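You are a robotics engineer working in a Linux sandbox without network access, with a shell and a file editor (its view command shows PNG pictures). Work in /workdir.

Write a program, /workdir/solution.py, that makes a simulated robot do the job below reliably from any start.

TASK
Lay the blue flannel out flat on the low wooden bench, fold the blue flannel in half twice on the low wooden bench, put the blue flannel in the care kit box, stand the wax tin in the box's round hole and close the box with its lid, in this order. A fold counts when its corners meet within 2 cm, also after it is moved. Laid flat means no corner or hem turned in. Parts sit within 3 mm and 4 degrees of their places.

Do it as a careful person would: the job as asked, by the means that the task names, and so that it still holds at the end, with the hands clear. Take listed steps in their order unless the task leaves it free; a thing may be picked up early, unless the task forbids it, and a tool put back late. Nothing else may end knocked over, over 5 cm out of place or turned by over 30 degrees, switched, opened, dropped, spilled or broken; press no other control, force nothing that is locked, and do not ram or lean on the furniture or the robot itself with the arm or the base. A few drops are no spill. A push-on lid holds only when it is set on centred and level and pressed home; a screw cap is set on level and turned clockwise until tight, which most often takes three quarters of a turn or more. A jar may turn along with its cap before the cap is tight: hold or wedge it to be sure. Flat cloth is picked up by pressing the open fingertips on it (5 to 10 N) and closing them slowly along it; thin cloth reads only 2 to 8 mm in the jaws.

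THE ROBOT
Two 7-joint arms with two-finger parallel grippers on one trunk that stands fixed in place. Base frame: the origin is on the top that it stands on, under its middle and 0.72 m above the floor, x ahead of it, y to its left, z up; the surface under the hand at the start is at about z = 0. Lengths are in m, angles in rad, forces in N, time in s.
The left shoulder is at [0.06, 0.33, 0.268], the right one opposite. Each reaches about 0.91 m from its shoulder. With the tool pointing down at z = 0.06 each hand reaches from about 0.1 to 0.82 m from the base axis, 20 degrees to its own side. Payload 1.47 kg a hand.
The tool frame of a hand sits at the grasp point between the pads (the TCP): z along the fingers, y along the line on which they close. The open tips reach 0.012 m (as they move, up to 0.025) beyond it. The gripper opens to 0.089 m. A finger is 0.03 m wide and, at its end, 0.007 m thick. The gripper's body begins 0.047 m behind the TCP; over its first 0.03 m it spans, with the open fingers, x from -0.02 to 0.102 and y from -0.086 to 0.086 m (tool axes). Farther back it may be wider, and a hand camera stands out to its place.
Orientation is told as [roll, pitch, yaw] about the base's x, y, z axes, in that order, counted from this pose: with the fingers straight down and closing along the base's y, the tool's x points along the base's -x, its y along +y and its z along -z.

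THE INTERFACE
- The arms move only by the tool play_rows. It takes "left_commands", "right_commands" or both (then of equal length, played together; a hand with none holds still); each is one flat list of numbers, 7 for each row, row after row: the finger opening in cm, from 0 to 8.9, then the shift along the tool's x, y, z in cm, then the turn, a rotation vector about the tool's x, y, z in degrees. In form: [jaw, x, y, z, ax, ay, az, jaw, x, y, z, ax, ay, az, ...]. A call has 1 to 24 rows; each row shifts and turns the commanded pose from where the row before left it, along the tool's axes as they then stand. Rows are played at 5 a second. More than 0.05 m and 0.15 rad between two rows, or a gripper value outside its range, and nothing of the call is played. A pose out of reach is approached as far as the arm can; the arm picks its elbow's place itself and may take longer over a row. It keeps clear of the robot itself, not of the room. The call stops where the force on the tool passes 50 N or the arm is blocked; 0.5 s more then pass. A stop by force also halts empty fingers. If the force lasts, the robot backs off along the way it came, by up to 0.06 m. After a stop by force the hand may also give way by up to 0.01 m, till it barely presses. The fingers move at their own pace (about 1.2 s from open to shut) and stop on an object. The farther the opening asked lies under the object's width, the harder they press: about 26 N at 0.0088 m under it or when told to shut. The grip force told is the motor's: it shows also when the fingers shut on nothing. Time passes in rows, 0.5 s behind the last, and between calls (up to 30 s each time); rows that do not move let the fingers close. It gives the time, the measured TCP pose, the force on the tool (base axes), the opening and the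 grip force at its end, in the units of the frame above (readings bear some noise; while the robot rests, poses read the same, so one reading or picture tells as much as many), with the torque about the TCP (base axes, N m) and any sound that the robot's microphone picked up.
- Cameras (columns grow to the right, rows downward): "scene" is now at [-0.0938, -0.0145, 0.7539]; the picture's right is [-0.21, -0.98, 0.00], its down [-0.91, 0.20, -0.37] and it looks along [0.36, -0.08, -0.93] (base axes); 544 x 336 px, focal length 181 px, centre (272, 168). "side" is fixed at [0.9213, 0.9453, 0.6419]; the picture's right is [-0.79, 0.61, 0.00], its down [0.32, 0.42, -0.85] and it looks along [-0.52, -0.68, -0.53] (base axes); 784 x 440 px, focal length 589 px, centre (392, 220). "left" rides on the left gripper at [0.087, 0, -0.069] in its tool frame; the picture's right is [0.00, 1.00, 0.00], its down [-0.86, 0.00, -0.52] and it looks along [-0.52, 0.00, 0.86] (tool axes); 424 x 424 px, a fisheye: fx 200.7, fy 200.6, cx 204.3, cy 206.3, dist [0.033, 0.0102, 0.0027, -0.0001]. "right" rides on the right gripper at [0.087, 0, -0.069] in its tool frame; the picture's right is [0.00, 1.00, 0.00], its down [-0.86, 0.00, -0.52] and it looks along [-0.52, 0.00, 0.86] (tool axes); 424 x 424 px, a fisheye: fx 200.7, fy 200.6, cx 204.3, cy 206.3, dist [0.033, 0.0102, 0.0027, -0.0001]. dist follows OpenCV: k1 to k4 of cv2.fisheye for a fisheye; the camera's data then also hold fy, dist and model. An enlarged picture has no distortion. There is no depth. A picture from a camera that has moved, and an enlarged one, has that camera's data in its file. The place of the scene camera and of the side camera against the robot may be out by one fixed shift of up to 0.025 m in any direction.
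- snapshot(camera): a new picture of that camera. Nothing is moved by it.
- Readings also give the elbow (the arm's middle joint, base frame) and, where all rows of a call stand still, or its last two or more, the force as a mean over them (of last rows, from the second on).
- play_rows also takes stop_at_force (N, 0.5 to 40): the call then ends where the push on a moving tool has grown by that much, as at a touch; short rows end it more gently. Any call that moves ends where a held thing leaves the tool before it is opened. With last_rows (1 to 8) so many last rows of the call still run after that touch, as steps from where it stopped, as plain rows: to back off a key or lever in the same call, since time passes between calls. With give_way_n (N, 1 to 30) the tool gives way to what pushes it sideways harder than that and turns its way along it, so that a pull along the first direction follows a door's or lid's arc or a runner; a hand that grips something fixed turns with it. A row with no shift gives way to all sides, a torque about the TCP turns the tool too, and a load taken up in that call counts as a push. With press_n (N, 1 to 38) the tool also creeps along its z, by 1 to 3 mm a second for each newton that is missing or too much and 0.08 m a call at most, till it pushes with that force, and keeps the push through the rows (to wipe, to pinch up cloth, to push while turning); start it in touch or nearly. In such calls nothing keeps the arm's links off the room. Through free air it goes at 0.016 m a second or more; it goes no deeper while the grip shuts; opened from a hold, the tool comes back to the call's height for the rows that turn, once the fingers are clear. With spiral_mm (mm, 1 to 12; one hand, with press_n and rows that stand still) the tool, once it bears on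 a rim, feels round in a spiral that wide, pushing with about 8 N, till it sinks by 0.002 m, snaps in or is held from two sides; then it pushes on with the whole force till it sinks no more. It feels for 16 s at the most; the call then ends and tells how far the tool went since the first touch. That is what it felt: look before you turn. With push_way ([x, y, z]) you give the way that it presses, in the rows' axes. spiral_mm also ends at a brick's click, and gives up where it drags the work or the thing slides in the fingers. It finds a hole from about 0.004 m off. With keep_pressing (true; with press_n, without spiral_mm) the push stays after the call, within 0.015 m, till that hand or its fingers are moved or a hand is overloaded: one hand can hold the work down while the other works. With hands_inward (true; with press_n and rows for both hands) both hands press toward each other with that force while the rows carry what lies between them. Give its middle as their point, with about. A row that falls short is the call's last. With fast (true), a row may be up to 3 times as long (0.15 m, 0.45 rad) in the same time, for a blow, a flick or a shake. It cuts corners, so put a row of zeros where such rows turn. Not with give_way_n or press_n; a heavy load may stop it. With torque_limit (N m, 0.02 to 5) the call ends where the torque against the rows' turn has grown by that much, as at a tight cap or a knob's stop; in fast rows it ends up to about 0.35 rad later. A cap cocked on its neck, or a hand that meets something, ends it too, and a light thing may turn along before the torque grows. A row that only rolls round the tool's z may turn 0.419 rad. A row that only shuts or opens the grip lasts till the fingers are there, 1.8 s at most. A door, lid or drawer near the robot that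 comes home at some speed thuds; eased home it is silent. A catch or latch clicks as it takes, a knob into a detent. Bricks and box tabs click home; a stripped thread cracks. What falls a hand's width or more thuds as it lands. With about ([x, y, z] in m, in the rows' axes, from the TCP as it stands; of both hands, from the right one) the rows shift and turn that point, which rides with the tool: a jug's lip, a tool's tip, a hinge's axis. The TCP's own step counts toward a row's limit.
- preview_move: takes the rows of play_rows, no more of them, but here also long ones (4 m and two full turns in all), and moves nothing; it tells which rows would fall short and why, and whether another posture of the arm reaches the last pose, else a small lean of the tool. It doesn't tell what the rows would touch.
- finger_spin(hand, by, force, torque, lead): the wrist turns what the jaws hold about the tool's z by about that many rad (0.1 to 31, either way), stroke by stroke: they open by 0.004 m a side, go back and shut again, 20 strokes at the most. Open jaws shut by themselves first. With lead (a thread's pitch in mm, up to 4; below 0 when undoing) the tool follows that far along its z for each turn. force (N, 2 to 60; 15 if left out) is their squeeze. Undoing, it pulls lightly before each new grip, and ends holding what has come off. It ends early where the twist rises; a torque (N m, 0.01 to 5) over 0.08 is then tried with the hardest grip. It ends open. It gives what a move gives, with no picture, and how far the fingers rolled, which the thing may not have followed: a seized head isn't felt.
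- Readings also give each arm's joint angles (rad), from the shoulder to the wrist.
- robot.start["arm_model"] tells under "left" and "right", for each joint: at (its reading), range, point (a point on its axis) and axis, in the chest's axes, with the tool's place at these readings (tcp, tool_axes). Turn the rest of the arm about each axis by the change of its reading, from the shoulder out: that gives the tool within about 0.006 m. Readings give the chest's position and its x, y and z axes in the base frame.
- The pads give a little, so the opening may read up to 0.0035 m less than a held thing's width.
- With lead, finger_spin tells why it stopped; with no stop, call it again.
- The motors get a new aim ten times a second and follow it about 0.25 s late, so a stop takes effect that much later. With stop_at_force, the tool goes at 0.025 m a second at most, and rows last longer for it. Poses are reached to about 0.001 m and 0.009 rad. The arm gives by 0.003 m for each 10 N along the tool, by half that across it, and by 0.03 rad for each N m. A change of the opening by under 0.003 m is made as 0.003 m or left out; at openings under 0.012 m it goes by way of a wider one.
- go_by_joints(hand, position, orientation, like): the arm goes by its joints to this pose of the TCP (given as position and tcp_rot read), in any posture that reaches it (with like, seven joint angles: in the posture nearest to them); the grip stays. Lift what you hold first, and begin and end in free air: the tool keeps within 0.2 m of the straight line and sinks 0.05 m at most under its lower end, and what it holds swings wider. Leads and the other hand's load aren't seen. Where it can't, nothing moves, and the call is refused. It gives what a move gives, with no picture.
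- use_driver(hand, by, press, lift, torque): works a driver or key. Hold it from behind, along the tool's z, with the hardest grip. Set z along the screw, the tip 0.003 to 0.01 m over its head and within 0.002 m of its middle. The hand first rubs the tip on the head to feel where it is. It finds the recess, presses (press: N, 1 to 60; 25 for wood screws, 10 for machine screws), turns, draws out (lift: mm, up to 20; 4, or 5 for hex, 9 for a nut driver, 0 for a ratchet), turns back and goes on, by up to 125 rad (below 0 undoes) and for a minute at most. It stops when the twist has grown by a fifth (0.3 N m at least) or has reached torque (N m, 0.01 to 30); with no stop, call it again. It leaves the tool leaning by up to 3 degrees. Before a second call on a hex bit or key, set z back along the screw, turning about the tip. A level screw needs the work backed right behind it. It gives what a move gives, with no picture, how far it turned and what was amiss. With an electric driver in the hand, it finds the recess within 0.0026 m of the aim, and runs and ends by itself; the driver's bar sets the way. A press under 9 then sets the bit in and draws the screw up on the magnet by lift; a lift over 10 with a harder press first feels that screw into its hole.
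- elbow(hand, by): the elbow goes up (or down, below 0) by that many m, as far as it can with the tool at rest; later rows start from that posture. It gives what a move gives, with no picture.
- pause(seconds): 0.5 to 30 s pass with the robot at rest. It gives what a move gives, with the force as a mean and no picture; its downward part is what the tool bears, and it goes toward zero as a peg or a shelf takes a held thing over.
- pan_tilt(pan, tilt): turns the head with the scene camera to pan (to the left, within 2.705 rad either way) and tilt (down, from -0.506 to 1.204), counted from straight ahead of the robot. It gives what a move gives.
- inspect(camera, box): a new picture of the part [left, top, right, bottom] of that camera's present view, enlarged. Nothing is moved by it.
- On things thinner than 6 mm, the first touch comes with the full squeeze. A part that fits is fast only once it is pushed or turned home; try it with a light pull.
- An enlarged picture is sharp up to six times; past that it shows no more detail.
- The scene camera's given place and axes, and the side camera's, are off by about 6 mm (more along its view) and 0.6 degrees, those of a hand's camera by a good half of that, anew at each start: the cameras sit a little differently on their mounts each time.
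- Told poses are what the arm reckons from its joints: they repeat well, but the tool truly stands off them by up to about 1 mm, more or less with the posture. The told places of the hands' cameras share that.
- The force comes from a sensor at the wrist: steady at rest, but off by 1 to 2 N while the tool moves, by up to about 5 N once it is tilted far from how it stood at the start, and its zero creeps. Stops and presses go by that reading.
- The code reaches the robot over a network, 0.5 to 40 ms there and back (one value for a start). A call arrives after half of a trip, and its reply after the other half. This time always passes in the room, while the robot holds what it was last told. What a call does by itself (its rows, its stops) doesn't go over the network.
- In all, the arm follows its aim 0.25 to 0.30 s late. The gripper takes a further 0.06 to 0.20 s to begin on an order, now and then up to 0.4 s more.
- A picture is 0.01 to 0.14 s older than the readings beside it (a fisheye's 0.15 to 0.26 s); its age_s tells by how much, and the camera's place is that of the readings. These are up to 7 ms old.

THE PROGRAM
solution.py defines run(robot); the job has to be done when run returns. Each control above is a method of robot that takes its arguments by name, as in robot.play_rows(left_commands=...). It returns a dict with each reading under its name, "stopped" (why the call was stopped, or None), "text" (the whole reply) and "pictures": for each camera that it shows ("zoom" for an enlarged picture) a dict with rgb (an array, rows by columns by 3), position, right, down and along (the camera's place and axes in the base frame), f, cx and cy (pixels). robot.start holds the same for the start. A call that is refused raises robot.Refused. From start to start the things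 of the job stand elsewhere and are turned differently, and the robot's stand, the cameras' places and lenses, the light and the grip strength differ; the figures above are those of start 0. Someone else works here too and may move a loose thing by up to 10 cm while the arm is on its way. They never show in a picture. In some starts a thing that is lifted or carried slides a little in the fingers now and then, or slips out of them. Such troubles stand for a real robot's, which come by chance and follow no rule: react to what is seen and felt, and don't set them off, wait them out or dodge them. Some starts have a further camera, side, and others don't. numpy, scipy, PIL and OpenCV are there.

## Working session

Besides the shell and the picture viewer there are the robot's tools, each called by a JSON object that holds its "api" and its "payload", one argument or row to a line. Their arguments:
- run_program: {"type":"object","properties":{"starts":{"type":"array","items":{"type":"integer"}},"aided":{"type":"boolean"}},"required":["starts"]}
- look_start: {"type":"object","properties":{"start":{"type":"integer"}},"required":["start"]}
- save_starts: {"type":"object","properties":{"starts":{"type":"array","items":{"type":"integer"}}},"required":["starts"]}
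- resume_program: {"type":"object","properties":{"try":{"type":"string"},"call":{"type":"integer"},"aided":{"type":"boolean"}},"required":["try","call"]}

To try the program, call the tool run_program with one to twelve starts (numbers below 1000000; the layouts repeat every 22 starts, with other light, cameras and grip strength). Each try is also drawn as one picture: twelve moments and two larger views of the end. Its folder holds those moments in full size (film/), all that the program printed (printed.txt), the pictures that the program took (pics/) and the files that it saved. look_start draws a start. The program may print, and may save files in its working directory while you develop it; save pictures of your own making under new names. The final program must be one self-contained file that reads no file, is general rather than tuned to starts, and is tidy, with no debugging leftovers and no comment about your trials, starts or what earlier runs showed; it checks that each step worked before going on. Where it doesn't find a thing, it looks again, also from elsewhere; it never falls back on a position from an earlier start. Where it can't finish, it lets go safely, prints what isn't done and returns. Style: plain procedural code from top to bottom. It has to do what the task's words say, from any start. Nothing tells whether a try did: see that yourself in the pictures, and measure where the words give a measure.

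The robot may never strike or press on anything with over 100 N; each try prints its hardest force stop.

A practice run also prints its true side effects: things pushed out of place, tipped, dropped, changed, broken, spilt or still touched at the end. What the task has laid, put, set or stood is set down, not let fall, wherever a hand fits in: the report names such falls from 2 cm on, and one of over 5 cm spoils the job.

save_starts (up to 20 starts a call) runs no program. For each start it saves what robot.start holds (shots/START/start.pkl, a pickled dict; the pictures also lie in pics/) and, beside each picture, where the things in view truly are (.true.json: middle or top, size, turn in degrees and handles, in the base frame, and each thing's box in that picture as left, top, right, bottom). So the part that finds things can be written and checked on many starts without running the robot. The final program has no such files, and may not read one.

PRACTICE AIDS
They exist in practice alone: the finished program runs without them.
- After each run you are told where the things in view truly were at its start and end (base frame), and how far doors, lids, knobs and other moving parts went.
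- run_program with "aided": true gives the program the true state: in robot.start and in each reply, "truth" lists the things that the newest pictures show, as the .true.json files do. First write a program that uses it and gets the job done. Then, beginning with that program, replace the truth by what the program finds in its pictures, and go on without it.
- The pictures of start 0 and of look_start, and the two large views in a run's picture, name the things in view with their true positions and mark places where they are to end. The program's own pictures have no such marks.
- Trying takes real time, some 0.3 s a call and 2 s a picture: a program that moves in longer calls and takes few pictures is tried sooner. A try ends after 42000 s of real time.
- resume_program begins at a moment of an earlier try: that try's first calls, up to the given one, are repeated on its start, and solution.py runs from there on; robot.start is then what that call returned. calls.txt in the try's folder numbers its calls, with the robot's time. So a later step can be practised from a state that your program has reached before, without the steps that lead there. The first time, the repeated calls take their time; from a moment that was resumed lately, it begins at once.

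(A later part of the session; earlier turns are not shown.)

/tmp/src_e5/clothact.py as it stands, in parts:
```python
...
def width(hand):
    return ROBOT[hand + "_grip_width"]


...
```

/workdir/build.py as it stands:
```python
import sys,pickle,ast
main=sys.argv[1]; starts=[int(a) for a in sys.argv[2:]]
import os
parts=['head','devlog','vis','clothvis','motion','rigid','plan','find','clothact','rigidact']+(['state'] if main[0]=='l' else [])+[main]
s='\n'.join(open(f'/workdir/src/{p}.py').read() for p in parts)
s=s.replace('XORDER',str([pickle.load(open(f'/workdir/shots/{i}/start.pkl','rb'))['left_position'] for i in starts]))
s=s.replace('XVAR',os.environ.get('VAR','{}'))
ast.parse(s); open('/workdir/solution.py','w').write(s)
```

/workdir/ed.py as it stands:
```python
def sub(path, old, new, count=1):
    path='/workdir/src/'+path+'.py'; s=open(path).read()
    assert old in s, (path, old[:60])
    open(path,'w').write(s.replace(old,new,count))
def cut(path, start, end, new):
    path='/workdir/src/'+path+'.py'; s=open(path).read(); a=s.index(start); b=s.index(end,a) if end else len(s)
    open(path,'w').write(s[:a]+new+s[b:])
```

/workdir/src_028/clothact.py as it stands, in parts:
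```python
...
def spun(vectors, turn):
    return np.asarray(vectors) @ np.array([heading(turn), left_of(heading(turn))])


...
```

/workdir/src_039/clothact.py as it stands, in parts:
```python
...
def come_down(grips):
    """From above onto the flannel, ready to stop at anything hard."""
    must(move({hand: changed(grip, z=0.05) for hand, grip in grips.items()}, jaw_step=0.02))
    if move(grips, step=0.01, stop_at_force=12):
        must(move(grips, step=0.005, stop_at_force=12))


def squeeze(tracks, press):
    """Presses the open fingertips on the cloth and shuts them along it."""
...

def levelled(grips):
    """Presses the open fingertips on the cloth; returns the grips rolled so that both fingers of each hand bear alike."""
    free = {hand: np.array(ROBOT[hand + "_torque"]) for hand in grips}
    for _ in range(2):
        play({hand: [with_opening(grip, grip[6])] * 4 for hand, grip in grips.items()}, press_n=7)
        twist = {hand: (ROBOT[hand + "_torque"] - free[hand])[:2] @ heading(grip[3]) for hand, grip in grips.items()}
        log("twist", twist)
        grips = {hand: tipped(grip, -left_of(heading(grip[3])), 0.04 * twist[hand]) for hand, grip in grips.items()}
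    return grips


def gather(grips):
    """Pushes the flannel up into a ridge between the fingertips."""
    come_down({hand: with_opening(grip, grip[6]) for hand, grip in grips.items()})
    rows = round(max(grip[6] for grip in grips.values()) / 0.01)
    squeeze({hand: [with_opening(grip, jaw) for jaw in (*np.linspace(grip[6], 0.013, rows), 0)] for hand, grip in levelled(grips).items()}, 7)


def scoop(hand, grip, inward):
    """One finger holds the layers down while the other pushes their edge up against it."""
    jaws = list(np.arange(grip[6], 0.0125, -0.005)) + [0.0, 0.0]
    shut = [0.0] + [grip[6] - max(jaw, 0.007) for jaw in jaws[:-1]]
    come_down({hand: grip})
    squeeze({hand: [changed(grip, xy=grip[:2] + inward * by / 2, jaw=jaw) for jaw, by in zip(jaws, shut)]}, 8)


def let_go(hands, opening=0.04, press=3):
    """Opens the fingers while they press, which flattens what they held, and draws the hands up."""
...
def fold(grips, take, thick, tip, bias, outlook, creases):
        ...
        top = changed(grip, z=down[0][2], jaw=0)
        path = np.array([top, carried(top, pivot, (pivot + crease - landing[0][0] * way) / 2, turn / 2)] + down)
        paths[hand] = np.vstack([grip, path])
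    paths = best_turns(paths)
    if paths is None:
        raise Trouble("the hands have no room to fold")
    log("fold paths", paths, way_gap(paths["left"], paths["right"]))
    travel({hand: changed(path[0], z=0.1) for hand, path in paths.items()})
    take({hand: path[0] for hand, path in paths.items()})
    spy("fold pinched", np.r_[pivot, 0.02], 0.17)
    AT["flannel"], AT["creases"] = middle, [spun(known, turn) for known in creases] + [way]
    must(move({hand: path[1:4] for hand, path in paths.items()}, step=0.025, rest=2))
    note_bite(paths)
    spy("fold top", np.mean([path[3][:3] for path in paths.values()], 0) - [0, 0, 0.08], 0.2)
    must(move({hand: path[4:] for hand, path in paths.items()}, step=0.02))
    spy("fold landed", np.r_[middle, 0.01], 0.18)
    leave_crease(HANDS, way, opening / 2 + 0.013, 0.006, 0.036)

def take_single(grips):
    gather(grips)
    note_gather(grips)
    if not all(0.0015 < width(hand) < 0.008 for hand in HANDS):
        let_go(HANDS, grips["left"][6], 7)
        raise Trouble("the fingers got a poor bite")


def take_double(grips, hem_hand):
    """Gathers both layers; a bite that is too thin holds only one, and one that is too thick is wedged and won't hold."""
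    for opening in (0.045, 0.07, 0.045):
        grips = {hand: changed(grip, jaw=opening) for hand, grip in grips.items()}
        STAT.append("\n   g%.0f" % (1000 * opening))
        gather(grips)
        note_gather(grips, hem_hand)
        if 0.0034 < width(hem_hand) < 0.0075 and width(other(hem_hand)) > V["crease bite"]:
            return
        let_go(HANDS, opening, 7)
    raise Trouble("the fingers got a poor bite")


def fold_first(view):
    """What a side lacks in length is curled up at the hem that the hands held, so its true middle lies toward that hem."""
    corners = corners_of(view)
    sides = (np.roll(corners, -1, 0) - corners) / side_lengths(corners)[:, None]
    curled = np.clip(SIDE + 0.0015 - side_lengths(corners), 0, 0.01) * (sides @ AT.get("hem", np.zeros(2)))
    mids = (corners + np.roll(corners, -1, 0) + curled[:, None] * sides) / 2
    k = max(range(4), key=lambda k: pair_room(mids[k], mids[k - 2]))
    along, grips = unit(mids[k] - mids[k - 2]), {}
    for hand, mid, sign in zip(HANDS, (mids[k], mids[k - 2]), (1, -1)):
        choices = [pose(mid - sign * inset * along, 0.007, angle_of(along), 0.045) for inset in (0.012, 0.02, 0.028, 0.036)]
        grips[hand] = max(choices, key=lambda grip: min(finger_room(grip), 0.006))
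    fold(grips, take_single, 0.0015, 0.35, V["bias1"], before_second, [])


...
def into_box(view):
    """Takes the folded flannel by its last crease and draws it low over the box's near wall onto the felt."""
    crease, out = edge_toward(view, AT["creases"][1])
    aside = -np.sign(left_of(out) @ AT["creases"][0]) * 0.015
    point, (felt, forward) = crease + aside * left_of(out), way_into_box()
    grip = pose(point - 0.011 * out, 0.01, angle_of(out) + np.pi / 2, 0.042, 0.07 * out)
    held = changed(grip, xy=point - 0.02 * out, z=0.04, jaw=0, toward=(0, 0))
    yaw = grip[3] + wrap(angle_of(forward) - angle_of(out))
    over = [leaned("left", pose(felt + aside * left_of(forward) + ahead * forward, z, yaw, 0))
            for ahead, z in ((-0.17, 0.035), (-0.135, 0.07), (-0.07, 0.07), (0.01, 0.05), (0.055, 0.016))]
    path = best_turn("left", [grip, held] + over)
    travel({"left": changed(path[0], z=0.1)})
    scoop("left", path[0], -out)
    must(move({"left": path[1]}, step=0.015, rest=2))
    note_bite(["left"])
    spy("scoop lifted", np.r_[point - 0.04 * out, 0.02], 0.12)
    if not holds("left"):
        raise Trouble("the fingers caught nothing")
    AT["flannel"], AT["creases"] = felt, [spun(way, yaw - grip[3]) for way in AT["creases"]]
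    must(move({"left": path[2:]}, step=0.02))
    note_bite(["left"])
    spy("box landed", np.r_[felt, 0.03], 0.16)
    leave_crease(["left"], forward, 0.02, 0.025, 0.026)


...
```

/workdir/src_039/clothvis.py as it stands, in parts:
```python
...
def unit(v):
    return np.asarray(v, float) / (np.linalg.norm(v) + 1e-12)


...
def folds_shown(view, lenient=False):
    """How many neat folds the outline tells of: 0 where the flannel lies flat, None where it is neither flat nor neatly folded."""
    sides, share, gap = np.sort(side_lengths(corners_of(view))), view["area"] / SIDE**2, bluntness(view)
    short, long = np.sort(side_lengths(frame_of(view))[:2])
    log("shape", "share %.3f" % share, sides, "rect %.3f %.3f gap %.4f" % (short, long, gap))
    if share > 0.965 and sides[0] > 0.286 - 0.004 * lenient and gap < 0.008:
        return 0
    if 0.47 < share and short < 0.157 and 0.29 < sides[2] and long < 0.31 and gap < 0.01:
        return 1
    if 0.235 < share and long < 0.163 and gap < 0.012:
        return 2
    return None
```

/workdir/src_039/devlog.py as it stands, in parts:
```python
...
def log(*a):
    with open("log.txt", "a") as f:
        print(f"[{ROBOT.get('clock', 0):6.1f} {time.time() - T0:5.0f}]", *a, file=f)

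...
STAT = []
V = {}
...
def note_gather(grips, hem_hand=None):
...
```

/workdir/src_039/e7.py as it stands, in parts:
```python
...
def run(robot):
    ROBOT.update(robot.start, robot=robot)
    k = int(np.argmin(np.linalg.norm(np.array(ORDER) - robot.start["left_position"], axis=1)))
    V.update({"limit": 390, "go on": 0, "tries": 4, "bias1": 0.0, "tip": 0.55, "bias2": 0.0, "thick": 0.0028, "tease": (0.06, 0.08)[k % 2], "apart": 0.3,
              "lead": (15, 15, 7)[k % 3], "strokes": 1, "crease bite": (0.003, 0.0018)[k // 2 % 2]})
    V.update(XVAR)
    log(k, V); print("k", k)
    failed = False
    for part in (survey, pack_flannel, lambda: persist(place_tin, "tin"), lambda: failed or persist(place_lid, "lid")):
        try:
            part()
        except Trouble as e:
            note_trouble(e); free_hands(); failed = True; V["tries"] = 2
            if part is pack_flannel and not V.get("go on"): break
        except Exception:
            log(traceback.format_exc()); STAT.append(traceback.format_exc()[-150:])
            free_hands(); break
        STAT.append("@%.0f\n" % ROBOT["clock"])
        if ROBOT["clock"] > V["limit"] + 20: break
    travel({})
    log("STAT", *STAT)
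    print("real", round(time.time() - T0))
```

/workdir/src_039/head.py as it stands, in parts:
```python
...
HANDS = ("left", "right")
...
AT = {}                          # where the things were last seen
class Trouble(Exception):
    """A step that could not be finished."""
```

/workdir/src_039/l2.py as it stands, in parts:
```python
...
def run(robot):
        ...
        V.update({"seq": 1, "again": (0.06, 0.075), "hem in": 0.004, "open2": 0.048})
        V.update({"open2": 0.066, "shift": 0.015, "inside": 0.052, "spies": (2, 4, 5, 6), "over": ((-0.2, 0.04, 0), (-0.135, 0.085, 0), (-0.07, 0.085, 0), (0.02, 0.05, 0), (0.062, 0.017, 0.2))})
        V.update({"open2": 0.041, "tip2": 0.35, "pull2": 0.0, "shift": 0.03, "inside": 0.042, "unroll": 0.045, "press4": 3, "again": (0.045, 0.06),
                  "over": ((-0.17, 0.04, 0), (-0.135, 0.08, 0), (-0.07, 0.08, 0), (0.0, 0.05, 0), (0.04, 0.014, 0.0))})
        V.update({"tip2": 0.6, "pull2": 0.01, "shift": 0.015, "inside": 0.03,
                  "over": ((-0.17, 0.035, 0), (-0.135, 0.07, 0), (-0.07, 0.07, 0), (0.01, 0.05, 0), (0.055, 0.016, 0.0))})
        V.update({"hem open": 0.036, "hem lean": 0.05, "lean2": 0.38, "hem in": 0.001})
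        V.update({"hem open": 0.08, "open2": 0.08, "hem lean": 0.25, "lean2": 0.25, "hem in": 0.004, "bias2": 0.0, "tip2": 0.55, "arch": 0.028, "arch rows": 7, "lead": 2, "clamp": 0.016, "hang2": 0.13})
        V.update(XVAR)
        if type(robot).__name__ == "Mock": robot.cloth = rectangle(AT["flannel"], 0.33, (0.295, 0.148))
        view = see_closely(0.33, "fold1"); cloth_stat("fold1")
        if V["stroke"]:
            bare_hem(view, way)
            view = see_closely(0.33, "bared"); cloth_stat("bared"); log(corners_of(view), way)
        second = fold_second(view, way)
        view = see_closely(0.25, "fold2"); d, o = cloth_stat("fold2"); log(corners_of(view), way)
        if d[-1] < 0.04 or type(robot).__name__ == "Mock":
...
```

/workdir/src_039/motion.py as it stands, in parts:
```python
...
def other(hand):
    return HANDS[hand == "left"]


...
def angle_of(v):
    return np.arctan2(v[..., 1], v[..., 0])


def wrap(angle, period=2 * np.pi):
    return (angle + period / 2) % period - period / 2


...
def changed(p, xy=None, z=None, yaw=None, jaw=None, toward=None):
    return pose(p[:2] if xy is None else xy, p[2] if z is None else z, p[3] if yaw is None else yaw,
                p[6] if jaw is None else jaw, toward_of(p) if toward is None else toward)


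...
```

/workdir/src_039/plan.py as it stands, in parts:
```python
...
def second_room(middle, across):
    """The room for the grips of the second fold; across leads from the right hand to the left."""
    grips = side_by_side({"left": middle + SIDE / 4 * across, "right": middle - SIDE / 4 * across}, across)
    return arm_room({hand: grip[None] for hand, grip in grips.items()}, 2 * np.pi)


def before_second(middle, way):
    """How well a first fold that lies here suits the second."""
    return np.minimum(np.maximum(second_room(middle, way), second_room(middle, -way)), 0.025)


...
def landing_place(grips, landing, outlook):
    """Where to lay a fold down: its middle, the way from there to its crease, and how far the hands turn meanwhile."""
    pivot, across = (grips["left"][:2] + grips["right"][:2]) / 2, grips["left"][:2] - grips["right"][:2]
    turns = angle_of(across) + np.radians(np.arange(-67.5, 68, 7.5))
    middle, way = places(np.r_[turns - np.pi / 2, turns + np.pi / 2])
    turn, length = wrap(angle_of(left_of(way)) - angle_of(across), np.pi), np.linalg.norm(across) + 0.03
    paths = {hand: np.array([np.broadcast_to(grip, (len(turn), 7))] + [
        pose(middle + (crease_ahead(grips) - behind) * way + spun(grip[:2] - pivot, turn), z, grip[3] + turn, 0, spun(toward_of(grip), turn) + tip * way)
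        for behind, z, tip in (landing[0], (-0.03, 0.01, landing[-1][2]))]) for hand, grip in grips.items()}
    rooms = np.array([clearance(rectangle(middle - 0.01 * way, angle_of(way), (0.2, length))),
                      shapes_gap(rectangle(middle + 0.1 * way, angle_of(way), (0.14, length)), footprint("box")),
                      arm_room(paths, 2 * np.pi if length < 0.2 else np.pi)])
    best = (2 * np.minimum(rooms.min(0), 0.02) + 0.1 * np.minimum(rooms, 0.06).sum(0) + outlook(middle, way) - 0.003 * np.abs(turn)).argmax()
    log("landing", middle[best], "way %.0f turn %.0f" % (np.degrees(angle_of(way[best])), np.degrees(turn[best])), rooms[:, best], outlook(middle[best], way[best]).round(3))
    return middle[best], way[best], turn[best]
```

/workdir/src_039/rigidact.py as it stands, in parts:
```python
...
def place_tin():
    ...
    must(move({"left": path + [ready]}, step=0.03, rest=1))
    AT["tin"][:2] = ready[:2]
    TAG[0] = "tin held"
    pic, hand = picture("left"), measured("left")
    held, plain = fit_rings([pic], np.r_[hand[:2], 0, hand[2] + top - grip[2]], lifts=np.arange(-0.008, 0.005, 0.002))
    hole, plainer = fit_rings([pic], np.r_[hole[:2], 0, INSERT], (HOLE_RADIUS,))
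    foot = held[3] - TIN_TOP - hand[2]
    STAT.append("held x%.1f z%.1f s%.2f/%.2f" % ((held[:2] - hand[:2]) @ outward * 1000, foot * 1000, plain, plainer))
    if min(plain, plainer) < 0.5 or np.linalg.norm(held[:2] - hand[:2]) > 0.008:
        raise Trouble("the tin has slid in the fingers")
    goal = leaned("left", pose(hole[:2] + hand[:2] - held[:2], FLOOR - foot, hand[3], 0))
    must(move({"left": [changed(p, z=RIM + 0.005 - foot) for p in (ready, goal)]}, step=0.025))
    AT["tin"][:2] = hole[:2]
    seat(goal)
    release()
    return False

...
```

View /tmp/a.png

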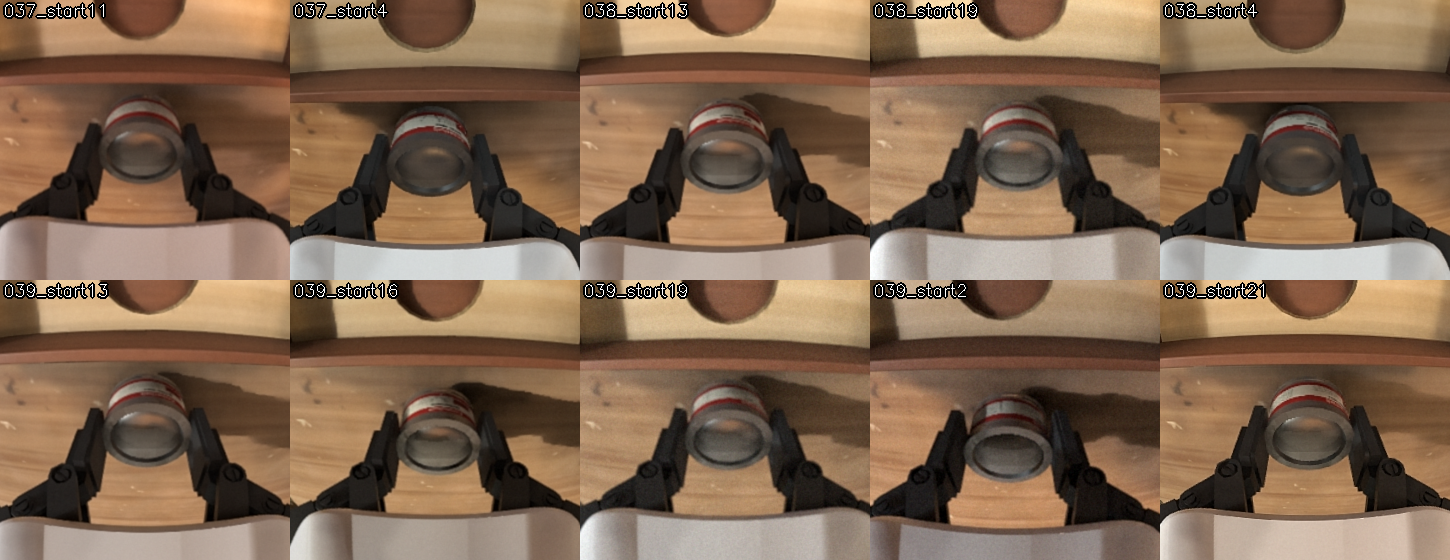

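```bash
cd /workdir; cat > /tmp/e.py <<'E'
from ed import *
sub('clothact','''def levelled(grips):
    """Presses''','''def levelled(grips, press):
    """Presses''')
sub('clothact','''for hand, grip in grips.items()}, press_n=7)
        twist''','''for hand, grip in grips.items()}, press_n=press)
        twist''')
sub('clothact','def gather(grips):','def gather(grips, press=7):')
sub('clothact','levelled(grips).items()}, 7)','levelled(grips, 7).items()}, press)')
sub('clothact','''    """One finger holds the layers down while the other pushes their edge up against it."""
    jaws = list(np.arange(grip[6], 0.0125, -0.005)) + [0.0, 0.0]
    shut = [0.0] + [grip[6] - max(jaw, 0.007) for jaw in jaws[:-1]]
    come_down({hand: grip})
    squeeze({hand: [changed(grip, xy=grip[:2] + inward * by / 2, jaw=jaw) for jaw, by in zip(jaws, shut)]}, 8)
''','''    """One finger pushes the edge of the layers up against the other, which holds them down and gives way a little, so that
    the top layer doesn't bunch."""
    jaws = np.r_[np.arange(grip[6], 0.0125, -0.005), 0, 0]
    shares = np.minimum((grip[6] - jaws) / (grip[6] - 0.007), 1)
    come_down({hand: grip})
    squeeze({hand: [changed(grip, xy=grip[:2] + inward * share * ((grip[6] - 0.007) / 2 + V["draw"]), jaw=jaw) for jaw, share in zip(jaws, shares)]}, 8)
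''')
sub('clothact','xy=point - 0.02 * out, z=0.04','xy=point - (0.02 + V["draw"]) * out, z=0.04')
sub('clothact','''    take({hand: path[0] for hand, path in paths.items()})
''','''    for hand, grip in take({hand: path[0] for hand, path in paths.items()}).items():
        paths[hand][:, :2] += spun(grip[:2] - paths[hand][0, :2], paths[hand][:, 3] - grip[3])
''')
sub('clothact','''        raise Trouble("the fingers got a poor bite")


def take_double''','''        raise Trouble("the fingers got a poor bite")
    return grips


def take_double''')
cut('clothact','    for opening in (0.045, 0.07, 0.045):','    raise Trouble("the fingers got a poor bite")\n\n\ndef fold_first','''    inward = unit(grips[other(hem_hand)][:2] - grips[hem_hand][:2])
    for deeper, press in V["bites"]:
        tried = {**grips, hem_hand: changed(grips[hem_hand], xy=grips[hem_hand][:2] + deeper * inward)}
        STAT.append("\\n   in%.0f p%.0f" % (1000 * deeper + 3, press))
        gather(tried, press)
        note_gather(tried, hem_hand)
        if 0.00305 < width(hem_hand) < 0.0075 and width(other(hem_hand)) > 0.0018:
            return tried
        let_go(HANDS, 0.045, 7)
''')
sub('clothact','V["bias1"], before_second, [])','V["bias1"], lambda middle, way: before_second(middle, way) + V["under"] * way @ AT.get("hem", np.zeros(2)), [])')
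sub('clothvis','long < 0.163 and gap < 0.012','long < 0.161 and gap < 0.016')
sub('rigidact','np.linalg.norm(held[:2] - hand[:2]) > 0.008','np.linalg.norm(held[:2] - hand[:2]) > 0.0055')
cut('e7','    V.update({"limit"','    V.update(XVAR)','''    V.update({"limit": 400, "go on": 0, "tries": 5, "bias1": 0.0, "tip": 0.55, "bias2": 0.0, "thick": 0.0019, "tease": 0.07, "lead": 12, "strokes": 1,
              "under": (0, 0.015)[k % 2], "draw": (0.004, 0.008)[k // 2 % 2],
              "bites": [[(0.007, 7), (0.007, 11), (0.012, 14), (0, 14)], [(0, 11), (0.007, 11), (0.012, 14), (0, 14)], [(0.007, 11), (0.012, 14), (0, 14), (0.007, 7)]][k // 4]})
''')
E
cat ed.py; PYTHONPATH=. python3 /tmp/e.py; sed -n '/^def take_double/,/^def edge_t/p' src/clothact.py; python3 build.py e7 2 3 6 9 10 13 15 16 17 18 19 21; for s in 3 9 13 16; do python3 mock.py $s 2>&1 | tail -4 | cut -c1-200; grep -E "landing" log.txt | tail -2; done
```

```text
def sub(path, old, new, count=1):
    path='/workdir/src/'+path+'.py'; s=open(path).read()
    assert old in s, (path, old[:60])
    open(path,'w').write(s.replace(old,new,count))
def cut(path, start, end, new):
    path='/workdir/src/'+path+'.py'; s=open(path).read(); a=s.index(start); b=s.index(end,a) if end else len(s)
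    open(path,'w').write(s[:a]+new+s[b:])
def take_double(grips, hem_hand):
    """Gathers both layers; a bite that is too thin holds only one, and one that is too thick is wedged and won't hold."""
    inward = unit(grips[other(hem_hand)][:2] - grips[hem_hand][:2])
    for deeper, press in V["bites"]:
        tried = {**grips, hem_hand: changed(grips[hem_hand], xy=grips[hem_hand][:2] + deeper * inward)}
        STAT.append("\n   in%.0f p%.0f" % (1000 * deeper + 3, press))
        gather(tried, press)
        note_gather(tried, hem_hand)
        if 0.00305 < width(hem_hand) < 0.0075 and width(other(hem_hand)) > 0.0018:
            return tried
        let_go(HANDS, 0.045, 7)
    raise Trouble("the fingers got a poor bite")


def fold_first(view):
    """What a side lacks in length is curled up at the hem that the hands held, so its true middle lies toward that hem."""
    corners = corners_of(view)
    sides = (np.roll(corners, -1, 0) - corners) / side_lengths(corners)[:, None]
    curled = np.clip(SIDE + 0.0015 - side_lengths(corners), 0, 0.01) * (sides @ AT.get("hem", np.zeros(2)))
    mids = (corners + np.roll(corners, -1, 0) + curled[:, None] * sides) / 2
    k = max(range(4), key=lambda k: pair_room(mids[k], mids[k - 2]))
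    along, grips = unit(mids[k] - mids[k - 2]), {}
    for hand, mid, sign in zip(HANDS, (mids[k], mids[k - 2]), (1, -1)):
        choices = [pose(mid - sign * inset * along, 0.007, angle_of(along), 0.045) for inset in (0.012, 0.02, 0.028, 0.036)]
        grips[hand] = max(choices, key=lambda grip: min(finger_room(grip), 0.006))
    fold(grips, take_single, 0.0015, 0.35, V["bias1"], lambda middle, way: before_second(middle, way) + V["under"] * way @ AT.get("hem", np.zeros(2)), [])


def edge_toward(view, out, shift=0):
 203s s2 a0.24 [150 150 150 150] o0.99 z10: @206
 l51.0 held x-0.4 z-13.0 s1.12/1.48 touch-0.0 top18.0 tin off1.4 @237
 lid z10.4 t0.1 l20.0 held x-0.0 z0.1 a0.0 s1.00 touch0.0 lid z48.3 t0.0 top48.0 pressed48.0 @275

 204s s2 a0.24 [150 150 150 150] o0.99 z10: @206
 l51.0 held x0.4 z-13.0 s1.12/1.48 touch-0.0 top18.0 tin off0.7 @237
 lid z10.5 t0.1 l20.0 held x-0.1 z0.1 a0.0 s1.00 touch0.0 lid z48.3 t0.0 top48.0 pressed48.0 @274

 190s s2 a0.24 [150 150 150 150] o0.99 z10: @192
 l51.0 held x-0.4 z-13.0 s1.12/1.49 touch-0.0 top18.0 tin off1.4 @225
 lid z10.5 t0.3 l20.0 held x0.1 z0.1 a-0.0 s1.00 touch0.0 lid z48.3 t0.1 top48.0 pressed48.0 @262

 202s s2 a0.24 [150 150 150 150] o0.99 z10: @204
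 l51.0 held x0.0 z-13.0 s1.12/1.49 touch-0.0 top18.0 tin off1.1 @237
 lid z10.5 t0.2 l20.0 held x-0.1 z0.1 a0.0 s1.00 touch0.0 lid z48.3 t0.1 top48.0 pressed48.0 @274
grep: log.txt: No such file or directory
grep: log.txt: No such file or directory
grep: log.txt: No such file or directory
grep: log.txt: No such file or directory
```

```bash
cd /workdir; grep -n "chdir\|log.txt" mock.py; for s in 2 3 9 13 16 19; do python3 mock.py $s > /tmp/m.txt 2>&1; echo "s$s"; grep -E "landing" $(grep -o "chdir([^)]*)" mock.py | cut -d"'" -f2)/log.txt | tail -2 | cut -c16-; done
```

```text
98:        os.makedirs('/tmp/mock'+i,exist_ok=True);os.chdir('/tmp/mock'+i)
99:        if os.path.exists('log.txt'): os.remove('log.txt')
s2
s3
s9
s13
s16
s19
```

```bash
cd /workdir; for s in 2 3 9 13 16 19; do echo "s$s"; grep -E "landing|work place" /tmp/mock$s/log.txt | tail -3 | cut -c16-; done; grep -E "landing" runs/039_start{9,13,16}/log.txt | cut -c1-170
```

```text
s2
work place [0.45 0.08] [0.7071 0.7071] room 0.03683349003619264 arms 0.043748423548193555
landing [0.41 0.11] way -51 turn -7 [0.0323 0.0446 0.0592] 0.025
landing [0.37 0.08] way 9 turn -30 [0.0175 0.0573 0.0133] 0.024
s3
work place [0.4  0.16] [0.7071 0.7071] room 0.015622441361657996 arms 0.030519336454507218
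landing [0.45 0.07] way -156 turn 67 [0.0148 0.1702 0.0134] 0.03
landing [ 0.46 -0.01] way 106 turn -7 [-0.0036  0.0898 -0.0118] 0.019
s9
work place [0.35 0.17] [0.6088 0.7934] room 0.020505115429583214 arms 0.016778251345458683
landing [0.46 0.07] way -156 turn 60 [0.0204 0.1612 0.0194] 0.032
landing [ 0.46 -0.01] way 106 turn -7 [-0.0081  0.0896 -0.0113] 0.019
s13
work place [0.43 0.06] [0.7071 0.7071] room 0.06188765217376499 arms 0.0494740059536041
landing [0.39 0.08] way -59 turn -15 [0.056  0.0874 0.0561] 0.04
landing [0.38 0.05] way 9 turn -22 [0.0612 0.0716 0.0195] 0.024
s16
work place [0.44 0.08] [0.7071 0.7071] room 0.03872110680850446 arms 0.03791367120483677
landing [0.4  0.11] way -51 turn -7 [0.0311 0.0516 0.0552] 0.04
landing [0.37 0.08] way 9 turn -30 [0.024  0.0572 0.0114] 0.024
s19
work place [0.42 0.06] [0.7071 0.7071] room 0.06251071401240503 arms 0.04463613434053068
landing [0.38 0.07] way -59 turn -15 [0.0541 0.1015 0.0587] 0.025
landing [0.4  0.02] way 8 turn -22 [0.0661 0.0789 0.0151] 0.024
runs/039_start9/log.txt:[ 182.8   846] landing [0.41 0.12] way -54 turn -15 [0.0227 0.0428 0.0467] 0.025
runs/039_start9/log.txt:[ 223.6  1098] landing [0.38 0.07] way 6 turn -30 [0.0236 0.0607 0.0223] 0.024
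runs/039_start13/log.txt:[ 175.1   859] landing [0.4  0.09] way -53 turn -7 [0.0526 0.069  0.0571] 0.025
runs/039_start13/log.txt:[ 214.0  1142] landing [0.41 0.03] way 14 turn -22 [0.0667 0.0629 0.0095] 0.025
runs/039_start16/log.txt:[ 210.8  1061] landing [0.41 0.1 ] way -55 turn -15 [0.0248 0.0536 0.0522] 0.025
runs/039_start16/log.txt:[ 250.9  1337] landing [0.38 0.08] way 13 turn -22 [0.0273 0.0468 0.0181] 0.025
```

```bash
cd /workdir; cp src/plan.py /tmp/plan.bak; python3 - <<'E'
import sys; sys.path.insert(0,'/workdir')
from ed import *
sub('plan','    log("landing"','''    for a in range(90,200,15):
        sel=np.abs(wrap(angle_of(way)-np.radians(a)))<0.13
        if sel.any():
            b=np.where(sel,2 * np.minimum(rooms.min(0), 0.02) + 0.1 * np.minimum(rooms, 0.06).sum(0) + outlook(middle, way),-9).argmax()
            log("cand",a,middle[b],"turn %.0f"%np.degrees(turn[b]),rooms[:,b],before_second(middle[b],way[b]).round(3),second_room(middle[b],way[b]).round(3),second_room(middle[b],-way[b]).round(3))
    log("landing"''')
E
python3 build.py e7 2 3 6 9 10 13 15 16 17 18 19 21; python3 mock.py 9 13 >/dev/null; for s in 9 13; do grep -E "cand|landing" /tmp/mock$s/log.txt | head -9 | cut -c16-; done; cp /tmp/plan.bak src/plan.py
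```

```text
cand 90 [0.48 0.01] turn -52 [-0.0388 -0.0138 -0.0384] 0.025 0.124 -0.276
cand 105 [0.42 0.08] turn -38 [-0.0131 -0.0079 -0.0127] 0.025 0.091 -0.233
cand 120 [0.44 0.1 ] turn -23 [0.0016 0.0027 0.015 ] 0.025 0.056 -0.196
cand 135 [0.43 0.12] turn -7 [0.0172 0.0196 0.0239] 0.013 0.013 -0.15
cand 150 [0.41 0.12] turn 0 [0.0186 0.0393 0.0197] -0.017 -0.017 -0.119
cand 165 [0.45 0.07] turn 15 [0.0091 0.0649 0.0097] 0.006 0.006 -0.056
cand 180 [0.47 0.06] turn 30 [-0.0071  0.0849  0.002 ] 0.025 0.052 -0.004
cand 195 [0.47 0.07] turn 52 [0.008  0.1305 0.0076] 0.025 0.003 0.055
landing [0.46 0.07] way -156 turn 60 [0.0204 0.1612 0.0194] 0.032
cand 90 [ 0.41 -0.02] turn -45 [-0.0149  0.0569 -0.0154] 0.025 0.103 -0.251
cand 105 [0.42 0.02] turn -30 [0.0208 0.0337 0.0216] 0.025 0.072 -0.216
cand 120 [0.42 0.03] turn -15 [0.0423 0.0562 0.0529] 0.025 0.028 -0.168
cand 135 [0.44 0.08] turn -7 [0.0313 0.0292 0.042 ] 0.025 0.025 -0.164
cand 150 [0.42 0.  ] turn 15 [0.0202 0.1255 0.0199] 0.01 0.01 -0.051
cand 165 [0.44 0.02] turn 22 [0.0174 0.1076 0.0163] 0.024 0.024 -0.036
cand 180 [0.47 0.06] turn 45 [-0.0015  0.1013 -0.0017] 0.025 0.041 0.021
cand 195 [0.42 0.03] turn 60 [0.0126 0.1943 0.0097] 0.025 0.003 0.058
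landing [0.39 0.08] way -59 turn -15 [0.056  0.0874 0.0561] 0.04
```

```bash
cd /workdir; python3 - <<'E'
import sys; sys.path.insert(0,'/workdir')
from ed import *
sub('clothact','V["under"] * way @ AT.get("hem", np.zeros(2))','V["under"] * np.maximum(way @ AT.get("hem", np.zeros(2)), 0) ** 8')
sub('e7','(0, 0.015)[k % 2]','(0, 0.035)[k % 2]')
E
python3 build.py e7 2 3 6 9 10 13 15 16 17 18 19 21; python3 mock.py 3 9 18 21 | cut -c1-150 | grep -E "way|!!|Trace"; for s in 3 9 18 21; do grep -E "landing" /tmp/mock$s/log.txt | head -9 | cut -c16-; done
```

```text
 130s s0 a1.01 D17/16 [296 296 296 296] o0.99 z10: way129 turn-8 tip0.35 l4.0/r4.0 sym147,147,-149,-148 l4.0/r4.0 
 155s s1 a0.51 [148 148 296 296] o0.99 z10: hem r way-6 turn-45 tip0.55 
 130s s0 a1.01 D17/17 [296 296 296 296] o0.99 z10: way136 turn-7 tip0.35 l4.0/r4.0 sym148,148,-148,-148 l4.0/r4.0 
 155s s1 a0.51 [148 148 296 296] o0.99 z10: hem r way-6 turn-53 tip0.55 
 120s s0 a1.01 D17/16 [296 296 296 296] o0.99 z10: way-51 turn-7 tip0.35 l4.0/r4.0 sym148,148,-148,-148 l4.0/r4.0 
 145s s1 a0.51 [148 148 296 296] o0.99 z10: hem l way9 turn-30 tip0.55 
 120s s0 a1.01 D17/17 [296 296 296 296] o0.99 z10: way128 turn-7 tip0.35 l4.0/r4.0 sym148,147,-149,-148 l4.0/r4.0 
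 145s s1 a0.51 [148 148 296 296] o0.99 z10: hem r way1 turn-38 tip0.55 
landing [0.45 0.1 ] way 129 turn -8 [0.0083 0.0086 0.0337] 0.058
landing [0.43 0.08] way -6 turn -45 [0.0141 0.0311 0.0118] 0.021
landing [0.43 0.12] way 136 turn -7 [0.0172 0.0196 0.0239] 0.046
landing [0.42 0.06] way -6 turn -53 [0.0443 0.0524 0.0135] 0.021
landing [0.4 0.1] way -51 turn -7 [0.0476 0.0587 0.063 ] 0.057
landing [0.4  0.03] way 9 turn -30 [0.0659 0.0716 0.0087] 0.024
landing [0.45 0.07] way 128 turn -7 [0.0311 0.0273 0.0556] 0.057
landing [0.42 0.02] way 1 turn -38 [0.0606 0.0714 0.024 ] 0.023
```

{"api": "run_program", "payload": {
  "starts": [2,3,6,9,10,13,15,16,17,18,19,21],
  "aided": true
}}

```text
start 2: the program ran to its end; ended at 442 s after 300 calls; force stops 0; side effects: none; picture: runs/040_start2/film.png
truly, at the start (base frame, m): blue flannel middle [0.432, 0.044, 0.019], its own corners [[0.438, -0.043, 0.002], [0.503, 0.033, 0.002], [0.438, 0.136, 0.011], [0.352, -0.022, 0.003]], 28% lying open; low wooden bench top [0.297, 0.17, 0.0], turned 45.0 degrees; care kit box inside top [0.711, 0.23, 0.005], turned 45.0 degrees; red wax tin middle [0.129, -0.005, 0.016], turned 31.0 degrees; maple box lid middle [0.242, -0.192, 0.018], turned -38.0 degrees; care kit box middle [0.686, 0.254, 0.022], turned 45.0 degrees
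truly, at the end (base frame, m): blue flannel middle [0.7, 0.229, 0.009], its own corners [[0.596, 0.225, 0.008], [0.602, 0.223, 0.007], [0.602, 0.233, 0.006], [0.608, 0.239, 0.013]], 28% lying open; low wooden bench top [0.297, 0.17, 0.0], turned 45.0 degrees; care kit box inside top [0.711, 0.23, 0.005], turned 45.0 degrees; red wax tin middle [0.616, 0.325, 0.021], turned -99.0 degrees; maple box lid middle [0.242, -0.192, 0.018], turned -38.0 degrees; care kit box middle [0.686, 0.254, 0.022], turned 45.0 degrees
k 0
real 2302

start 3: the program ran to its end; ended at 432 s after 290 calls; force stops 0; side effects: none; picture: runs/040_start3/film.png
truly, at the start (base frame, m): blue flannel middle [0.4, 0.069, 0.018], its own corners [[0.364, 0.0, 0.001], [0.463, 0.044, 0.002], [0.459, 0.157, 0.008], [0.289, 0.061, 0.003]], 29% lying open; low wooden bench top [0.297, 0.17, 0.0], turned 45.0 degrees; care kit box inside top [0.711, 0.23, 0.005], turned 45.0 degrees; red wax tin middle [0.145, -0.007, 0.016], turned 48.0 degrees; maple box lid middle [0.27, -0.169, 0.018], turned 124.0 degrees
truly, at the end (base frame, m): blue flannel middle [0.72, 0.225, 0.009], its own corners [[0.732, 0.124, 0.015], [0.728, 0.131, 0.006], [0.73, 0.128, 0.007], [0.732, 0.124, 0.013]], 26% lying open; low wooden bench top [0.297, 0.17, 0.0], turned 45.0 degrees; care kit box inside top [0.711, 0.23, 0.005], turned 45.0 degrees; red wax tin middle [0.616, 0.326, 0.021], turned 2.0 degrees; maple box lid middle [0.688, 0.254, 0.056], turned -135.0 degrees; care kit box middle [0.687, 0.254, 0.022], turned 45.0 degrees
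k 1
real 2254

start 6: the program ran to its end; ended at 419 s after 304 calls; force stops 0; side effects: none; picture: runs/040_start6/film.png
truly, at the start (base frame, m): blue flannel middle [0.403, 0.004, 0.016], its own corners [[0.372, -0.074, 0.001], [0.463, -0.011, 0.002], [0.434, 0.118, 0.001], [0.284, -0.06, 0.001]], 35% lying open; low wooden bench top [0.332, 0.134, 0.0], turned 45.0 degrees; care kit box inside top [0.746, 0.194, 0.005], turned 45.0 degrees; red wax tin middle [0.157, -0.056, 0.016], turned 46.0 degrees; maple box lid middle [0.31, -0.206, 0.019], turned 157.0 degrees
truly, at the end (base frame, m): blue flannel middle [0.474, 0.073, 0.003], its own corners [[0.34, -0.024, 0.003], [0.504, 0.219, 0.003], [0.513, 0.238, 0.002], [0.328, 0.012, 0.001]], 52% lying open; low wooden bench top [0.332, 0.134, 0.0], turned 45.0 degrees; care kit box inside top [0.746, 0.194, 0.005], turned 45.0 degrees; red wax tin middle [0.157, -0.056, 0.016], turned 46.0 degrees; maple box lid middle [0.311, -0.206, 0.018], turned 157.0 degrees
k 2
real 2791

start 9: the program ran to its end; ended at 410 s after 269 calls; force stops 0; side effects: none; picture: runs/040_start9/film.png
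truly, at the start (base frame, m): blue flannel middle [0.452, 0.018, 0.017], its own corners [[0.446, -0.073, 0.01], [0.518, 0.008, 0.001], [0.46, 0.121, 0.001], [0.353, -0.056, 0.002]], 30% lying open; low wooden bench top [0.297, 0.17, 0.0], turned 45.0 degrees; care kit box inside top [0.711, 0.23, 0.005], turned 45.0 degrees; red wax tin middle [0.13, -0.007, 0.016], turned 59.0 degrees; maple box lid middle [0.264, -0.189, 0.018], turned -18.0 degrees; care kit box middle [0.686, 0.254, 0.022], turned 45.0 degrees
truly, at the end (base frame, m): blue flannel middle [0.385, 0.282, 0.005], its own corners [[0.319, 0.431, 0.001], [0.395, 0.184, 0.005], [0.356, 0.145, 0.001], [0.373, 0.232, 0.003]], 41% lying open; low wooden bench top [0.297, 0.17, 0.0], turned 45.0 degrees; care kit box inside top [0.711, 0.23, 0.005], turned 45.0 degrees; red wax tin middle [0.13, -0.007, 0.016], turned 59.0 degrees; maple box lid middle [0.264, -0.189, 0.018], turned -18.0 degrees; care kit box middle [0.687, 0.255, 0.022], turned 45.0 degrees
k 3
real 2712

start 10: the program ran to its end; ended at 444 s after 286 calls; force stops 0; side effects: none; picture: runs/040_start10/film.png
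truly, at the start (base frame, m): blue flannel middle [0.425, 0.058, 0.017], its own corners [[0.41, -0.025, 0.001], [0.492, 0.045, 0.002], [0.458, 0.158, 0.017], [0.316, -0.005, 0.004]], 32% lying open; low wooden bench top [0.297, 0.099, 0.0], turned 45.0 degrees; care kit box inside top [0.711, 0.159, 0.005], turned 45.0 degrees; red wax tin middle [0.132, -0.084, 0.016], turned 35.0 degrees; maple box lid middle [0.3, -0.265, 0.018], turned 140.0 degrees; care kit box middle [0.686, 0.184, 0.022], turned 45.0 degrees
truly, at the end (base frame, m): blue flannel middle [0.712, 0.165, 0.009], its own corners [[0.612, 0.163, 0.009], [0.615, 0.163, 0.007], [0.613, 0.168, 0.007], [0.616, 0.162, 0.015]], 27% lying open; low wooden bench top [0.297, 0.099, 0.0], turned 45.0 degrees; care kit box inside top [0.711, 0.159, 0.005], turned 45.0 degrees; red wax tin middle [0.616, 0.255, 0.021], turned 30.0 degrees; maple box lid middle [0.687, 0.184, 0.056], turned -135.0 degrees
k 4
real 2331

start 13: the program ran to its end; ended at 449 s after 318 calls; force stops 0; side effects: none; picture: runs/040_start13/film.png
truly, at the start (base frame, m): blue flannel middle [0.359, 0.099, 0.017], its own corners [[0.329, 0.005, 0.008], [0.42, 0.082, 0.002], [0.388, 0.195, 0.003], [0.251, 0.062, 0.002]], 28% lying open; low wooden bench top [0.297, 0.17, 0.0], turned 45.0 degrees; care kit box inside top [0.711, 0.23, 0.005], turned 45.0 degrees; red wax tin middle [0.126, -0.011, 0.016], turned 74.0 degrees; maple box lid middle [0.22, -0.223, 0.018], turned 43.0 degrees
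truly, at the end (base frame, m): blue flannel middle [0.478, -0.006, 0.01], its own corners [[0.436, -0.124, 0.004], [0.482, 0.123, 0.006], [0.631, 0.072, 0.002], [0.435, -0.139, 0.009]], 37% lying open; low wooden bench top [0.297, 0.17, 0.0], turned 45.0 degrees; care kit box inside top [0.711, 0.23, 0.005], turned 45.0 degrees; red wax tin middle [0.126, -0.011, 0.016], turned 74.0 degrees; maple box lid middle [0.22, -0.223, 0.018], turned 43.0 degrees; care kit box middle [0.687, 0.255, 0.022], turned 45.0 degrees
k 5
real 2959

start 15: the program ran to its end; ended at 426 s after 290 calls; force stops 0; side effects: none; picture: runs/040_start15/film.png
truly, at the start (base frame, m): blue flannel middle [0.386, 0.048, 0.017], its own corners [[0.338, -0.012, 0.004], [0.444, 0.015, 0.002], [0.451, 0.122, 0.014], [0.267, 0.028, 0.005]], 29% lying open; low wooden bench top [0.297, 0.17, 0.0], turned 45.0 degrees; care kit box inside top [0.711, 0.23, 0.005], turned 45.0 degrees; red wax tin middle [0.126, -0.04, 0.016], turned 70.0 degrees; maple box lid middle [0.284, -0.179, 0.018], turned 112.0 degrees
truly, at the end (base frame, m): blue flannel middle [0.704, 0.233, 0.009], its own corners [[0.601, 0.237, 0.01], [0.606, 0.235, 0.008], [0.602, 0.24, 0.007], [0.622, 0.244, 0.024]], 26% lying open; low wooden bench top [0.297, 0.17, 0.0], turned 45.0 degrees; care kit box inside top [0.711, 0.23, 0.005], turned 45.0 degrees; red wax tin middle [0.126, -0.04, 0.016], turned 70.0 degrees; maple box lid middle [0.284, -0.179, 0.018], turned 112.0 degrees; care kit box middle [0.686, 0.254, 0.022], turned 45.0 degrees
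k 6
real 2880

start 16: the program ran to its end; ended at 449 s after 285 calls; force stops 0; side effects: none; picture: runs/040_start16/film.png
truly, at the start (base frame, m): blue flannel middle [0.466, 0.123, 0.018], its own corners [[0.442, 0.03, 0.017], [0.528, 0.11, 0.002], [0.445, 0.237, 0.001], [0.373, 0.084, 0.002]], 25% lying open; low wooden bench top [0.297, 0.17, 0.0], turned 45.0 degrees; care kit box inside top [0.711, 0.23, 0.005], turned 45.0 degrees; red wax tin middle [0.122, -0.017, 0.016], turned 72.0 degrees; maple box lid middle [0.218, -0.18, 0.018], turned 143.0 degrees
truly, at the end (base frame, m): blue flannel middle [0.475, 0.082, 0.003], its own corners [[0.434, -0.079, 0.001], [0.645, 0.081, 0.001], [0.482, 0.285, 0.001], [0.282, 0.079, 0.012]], 90% lying open; low wooden bench top [0.297, 0.17, 0.0], turned 45.0 degrees; care kit box inside top [0.711, 0.23, 0.005], turned 45.0 degrees; red wax tin middle [0.122, -0.017, 0.016], turned 72.0 degrees; maple box lid middle [0.218, -0.18, 0.018], turned 143.0 degrees; care kit box middle [0.686, 0.254, 0.022], turned 45.0 degrees
k 7
real 2564

start 17: the program ran to its end; ended at 448 s after 300 calls; force stops 0; side effects: none; picture: runs/040_start17/film.png
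truly, at the start (base frame, m): blue flannel middle [0.455, 0.062, 0.017], its own corners [[0.452, -0.009, 0.001], [0.529, 0.059, 0.002], [0.454, 0.166, 0.004], [0.364, 0.005, 0.003]], 30% lying open; low wooden bench top [0.297, 0.17, 0.0], turned 45.0 degrees; care kit box inside top [0.711, 0.23, 0.005], turned 45.0 degrees; red wax tin middle [0.112, -0.021, 0.016], turned 51.0 degrees; maple box lid middle [0.25, -0.18, 0.018], turned 116.0 degrees
truly, at the end (base frame, m): blue flannel middle [0.353, 0.307, 0.019], its own corners [[0.402, 0.326, 0.005], [0.383, 0.354, 0.022], [0.359, 0.311, 0.022], [0.414, 0.309, 0.01]], 16% lying open; low wooden bench top [0.297, 0.17, 0.0], turned 45.0 degrees; care kit box inside top [0.711, 0.23, 0.005], turned 45.0 degrees; red wax tin middle [0.112, -0.021, 0.016], turned 51.0 degrees; maple box lid middle [0.25, -0.18, 0.018], turned 116.0 degrees; care kit box middle [0.686, 0.254, 0.022], turned 45.0 degrees
k 8
real 2569

start 18: the program ran to its end; ended at 455 s after 297 calls; force stops 0; side effects: none; picture: runs/040_start18/film.png
truly, at the start (base frame, m): blue flannel middle [0.408, 0.036, 0.02], its own corners [[0.391, -0.051, 0.009], [0.468, 0.023, 0.003], [0.429, 0.147, 0.001], [0.32, -0.008, 0.003]], 30% lying open; low wooden bench top [0.297, 0.17, 0.0], turned 45.0 degrees; care kit box inside top [0.711, 0.23, 0.005], turned 45.0 degrees; red wax tin middle [0.12, -0.018, 0.016], turned 53.0 degrees; maple box lid middle [0.208, -0.213, 0.018], turned -135.0 degrees
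truly, at the end (base frame, m): blue flannel middle [0.723, 0.229, 0.009], its own corners [[0.73, 0.13, 0.018], [0.731, 0.133, 0.006], [0.729, 0.131, 0.008], [0.729, 0.13, 0.016]], 26% lying open; low wooden bench top [0.297, 0.17, 0.0], turned 45.0 degrees; care kit box inside top [0.716, 0.231, 0.005], turned 45.0 degrees; red wax tin middle [0.622, 0.326, 0.021], turned -29.0 degrees; maple box lid middle [0.692, 0.257, 0.056], turned -135.0 degrees; care kit box middle [0.691, 0.256, 0.022], turned 45.0 degrees
k 9
real 2229

start 19: the program ran to its end; ended at 626 s after 407 calls; force stops 0; side effects: none; picture: runs/040_start19/film.png
truly, at the start (base frame, m): blue flannel middle [0.397, 0.089, 0.02], its own corners [[0.34, 0.014, 0.004], [0.447, 0.05, 0.002], [0.472, 0.181, 0.001], [0.303, 0.084, 0.003]], 30% lying open; low wooden bench top [0.297, 0.17, 0.0], turned 45.0 degrees; care kit box inside top [0.711, 0.23, 0.005], turned 45.0 degrees; red wax tin middle [0.146, -0.015, 0.016], turned 47.0 degrees; maple box lid middle [0.211, -0.225, 0.018], turned 46.0 degrees
truly, at the end (base frame, m): blue flannel middle [0.712, 0.239, 0.009], its own corners [[0.612, 0.242, 0.009], [0.618, 0.237, 0.007], [0.613, 0.245, 0.007], [0.615, 0.24, 0.013]], 26% lying open; low wooden bench top [0.297, 0.17, 0.0], turned 45.0 degrees; care kit box inside top [0.711, 0.23, 0.005], turned 45.0 degrees; red wax tin middle [0.572, 0.408, 0.016], turned -29.0 degrees; maple box lid middle [0.211, -0.225, 0.018], turned 46.0 degrees; care kit box middle [0.686, 0.255, 0.022], turned 45.0 degrees
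k 10
real 2827

start 21: the program ran to its end; ended at 418 s after 262 calls; force stops 0; side effects: none; picture: runs/040_start21/film.png
truly, at the start (base frame, m): blue flannel middle [0.394, 0.021, 0.018], its own corners [[0.355, -0.051, 0.008], [0.46, -0.01, 0.002], [0.412, 0.144, 0.001], [0.301, -0.01, 0.003]], 28% lying open; low wooden bench top [0.297, 0.17, 0.0], turned 45.0 degrees; care kit box inside top [0.711, 0.23, 0.005], turned 45.0 degrees; red wax tin middle [0.124, -0.025, 0.016], turned 36.0 degrees; maple box lid middle [0.22, -0.213, 0.018], turned -141.0 degrees
truly, at the end (base frame, m): blue flannel middle [0.71, 0.222, 0.009], its own corners [[0.715, 0.121, 0.019], [0.714, 0.128, 0.006], [0.713, 0.125, 0.008], [0.717, 0.122, 0.016]], 26% lying open; low wooden bench top [0.297, 0.17, 0.0], turned 45.0 degrees; care kit box inside top [0.71, 0.229, 0.005], turned 45.0 degrees; red wax tin middle [0.613, 0.324, 0.021], turned -78.0 degrees; maple box lid middle [0.22, -0.213, 0.018], turned -141.0 degrees; care kit box middle [0.685, 0.253, 0.022], turned 45.0 degrees
k 11
real 2413
```

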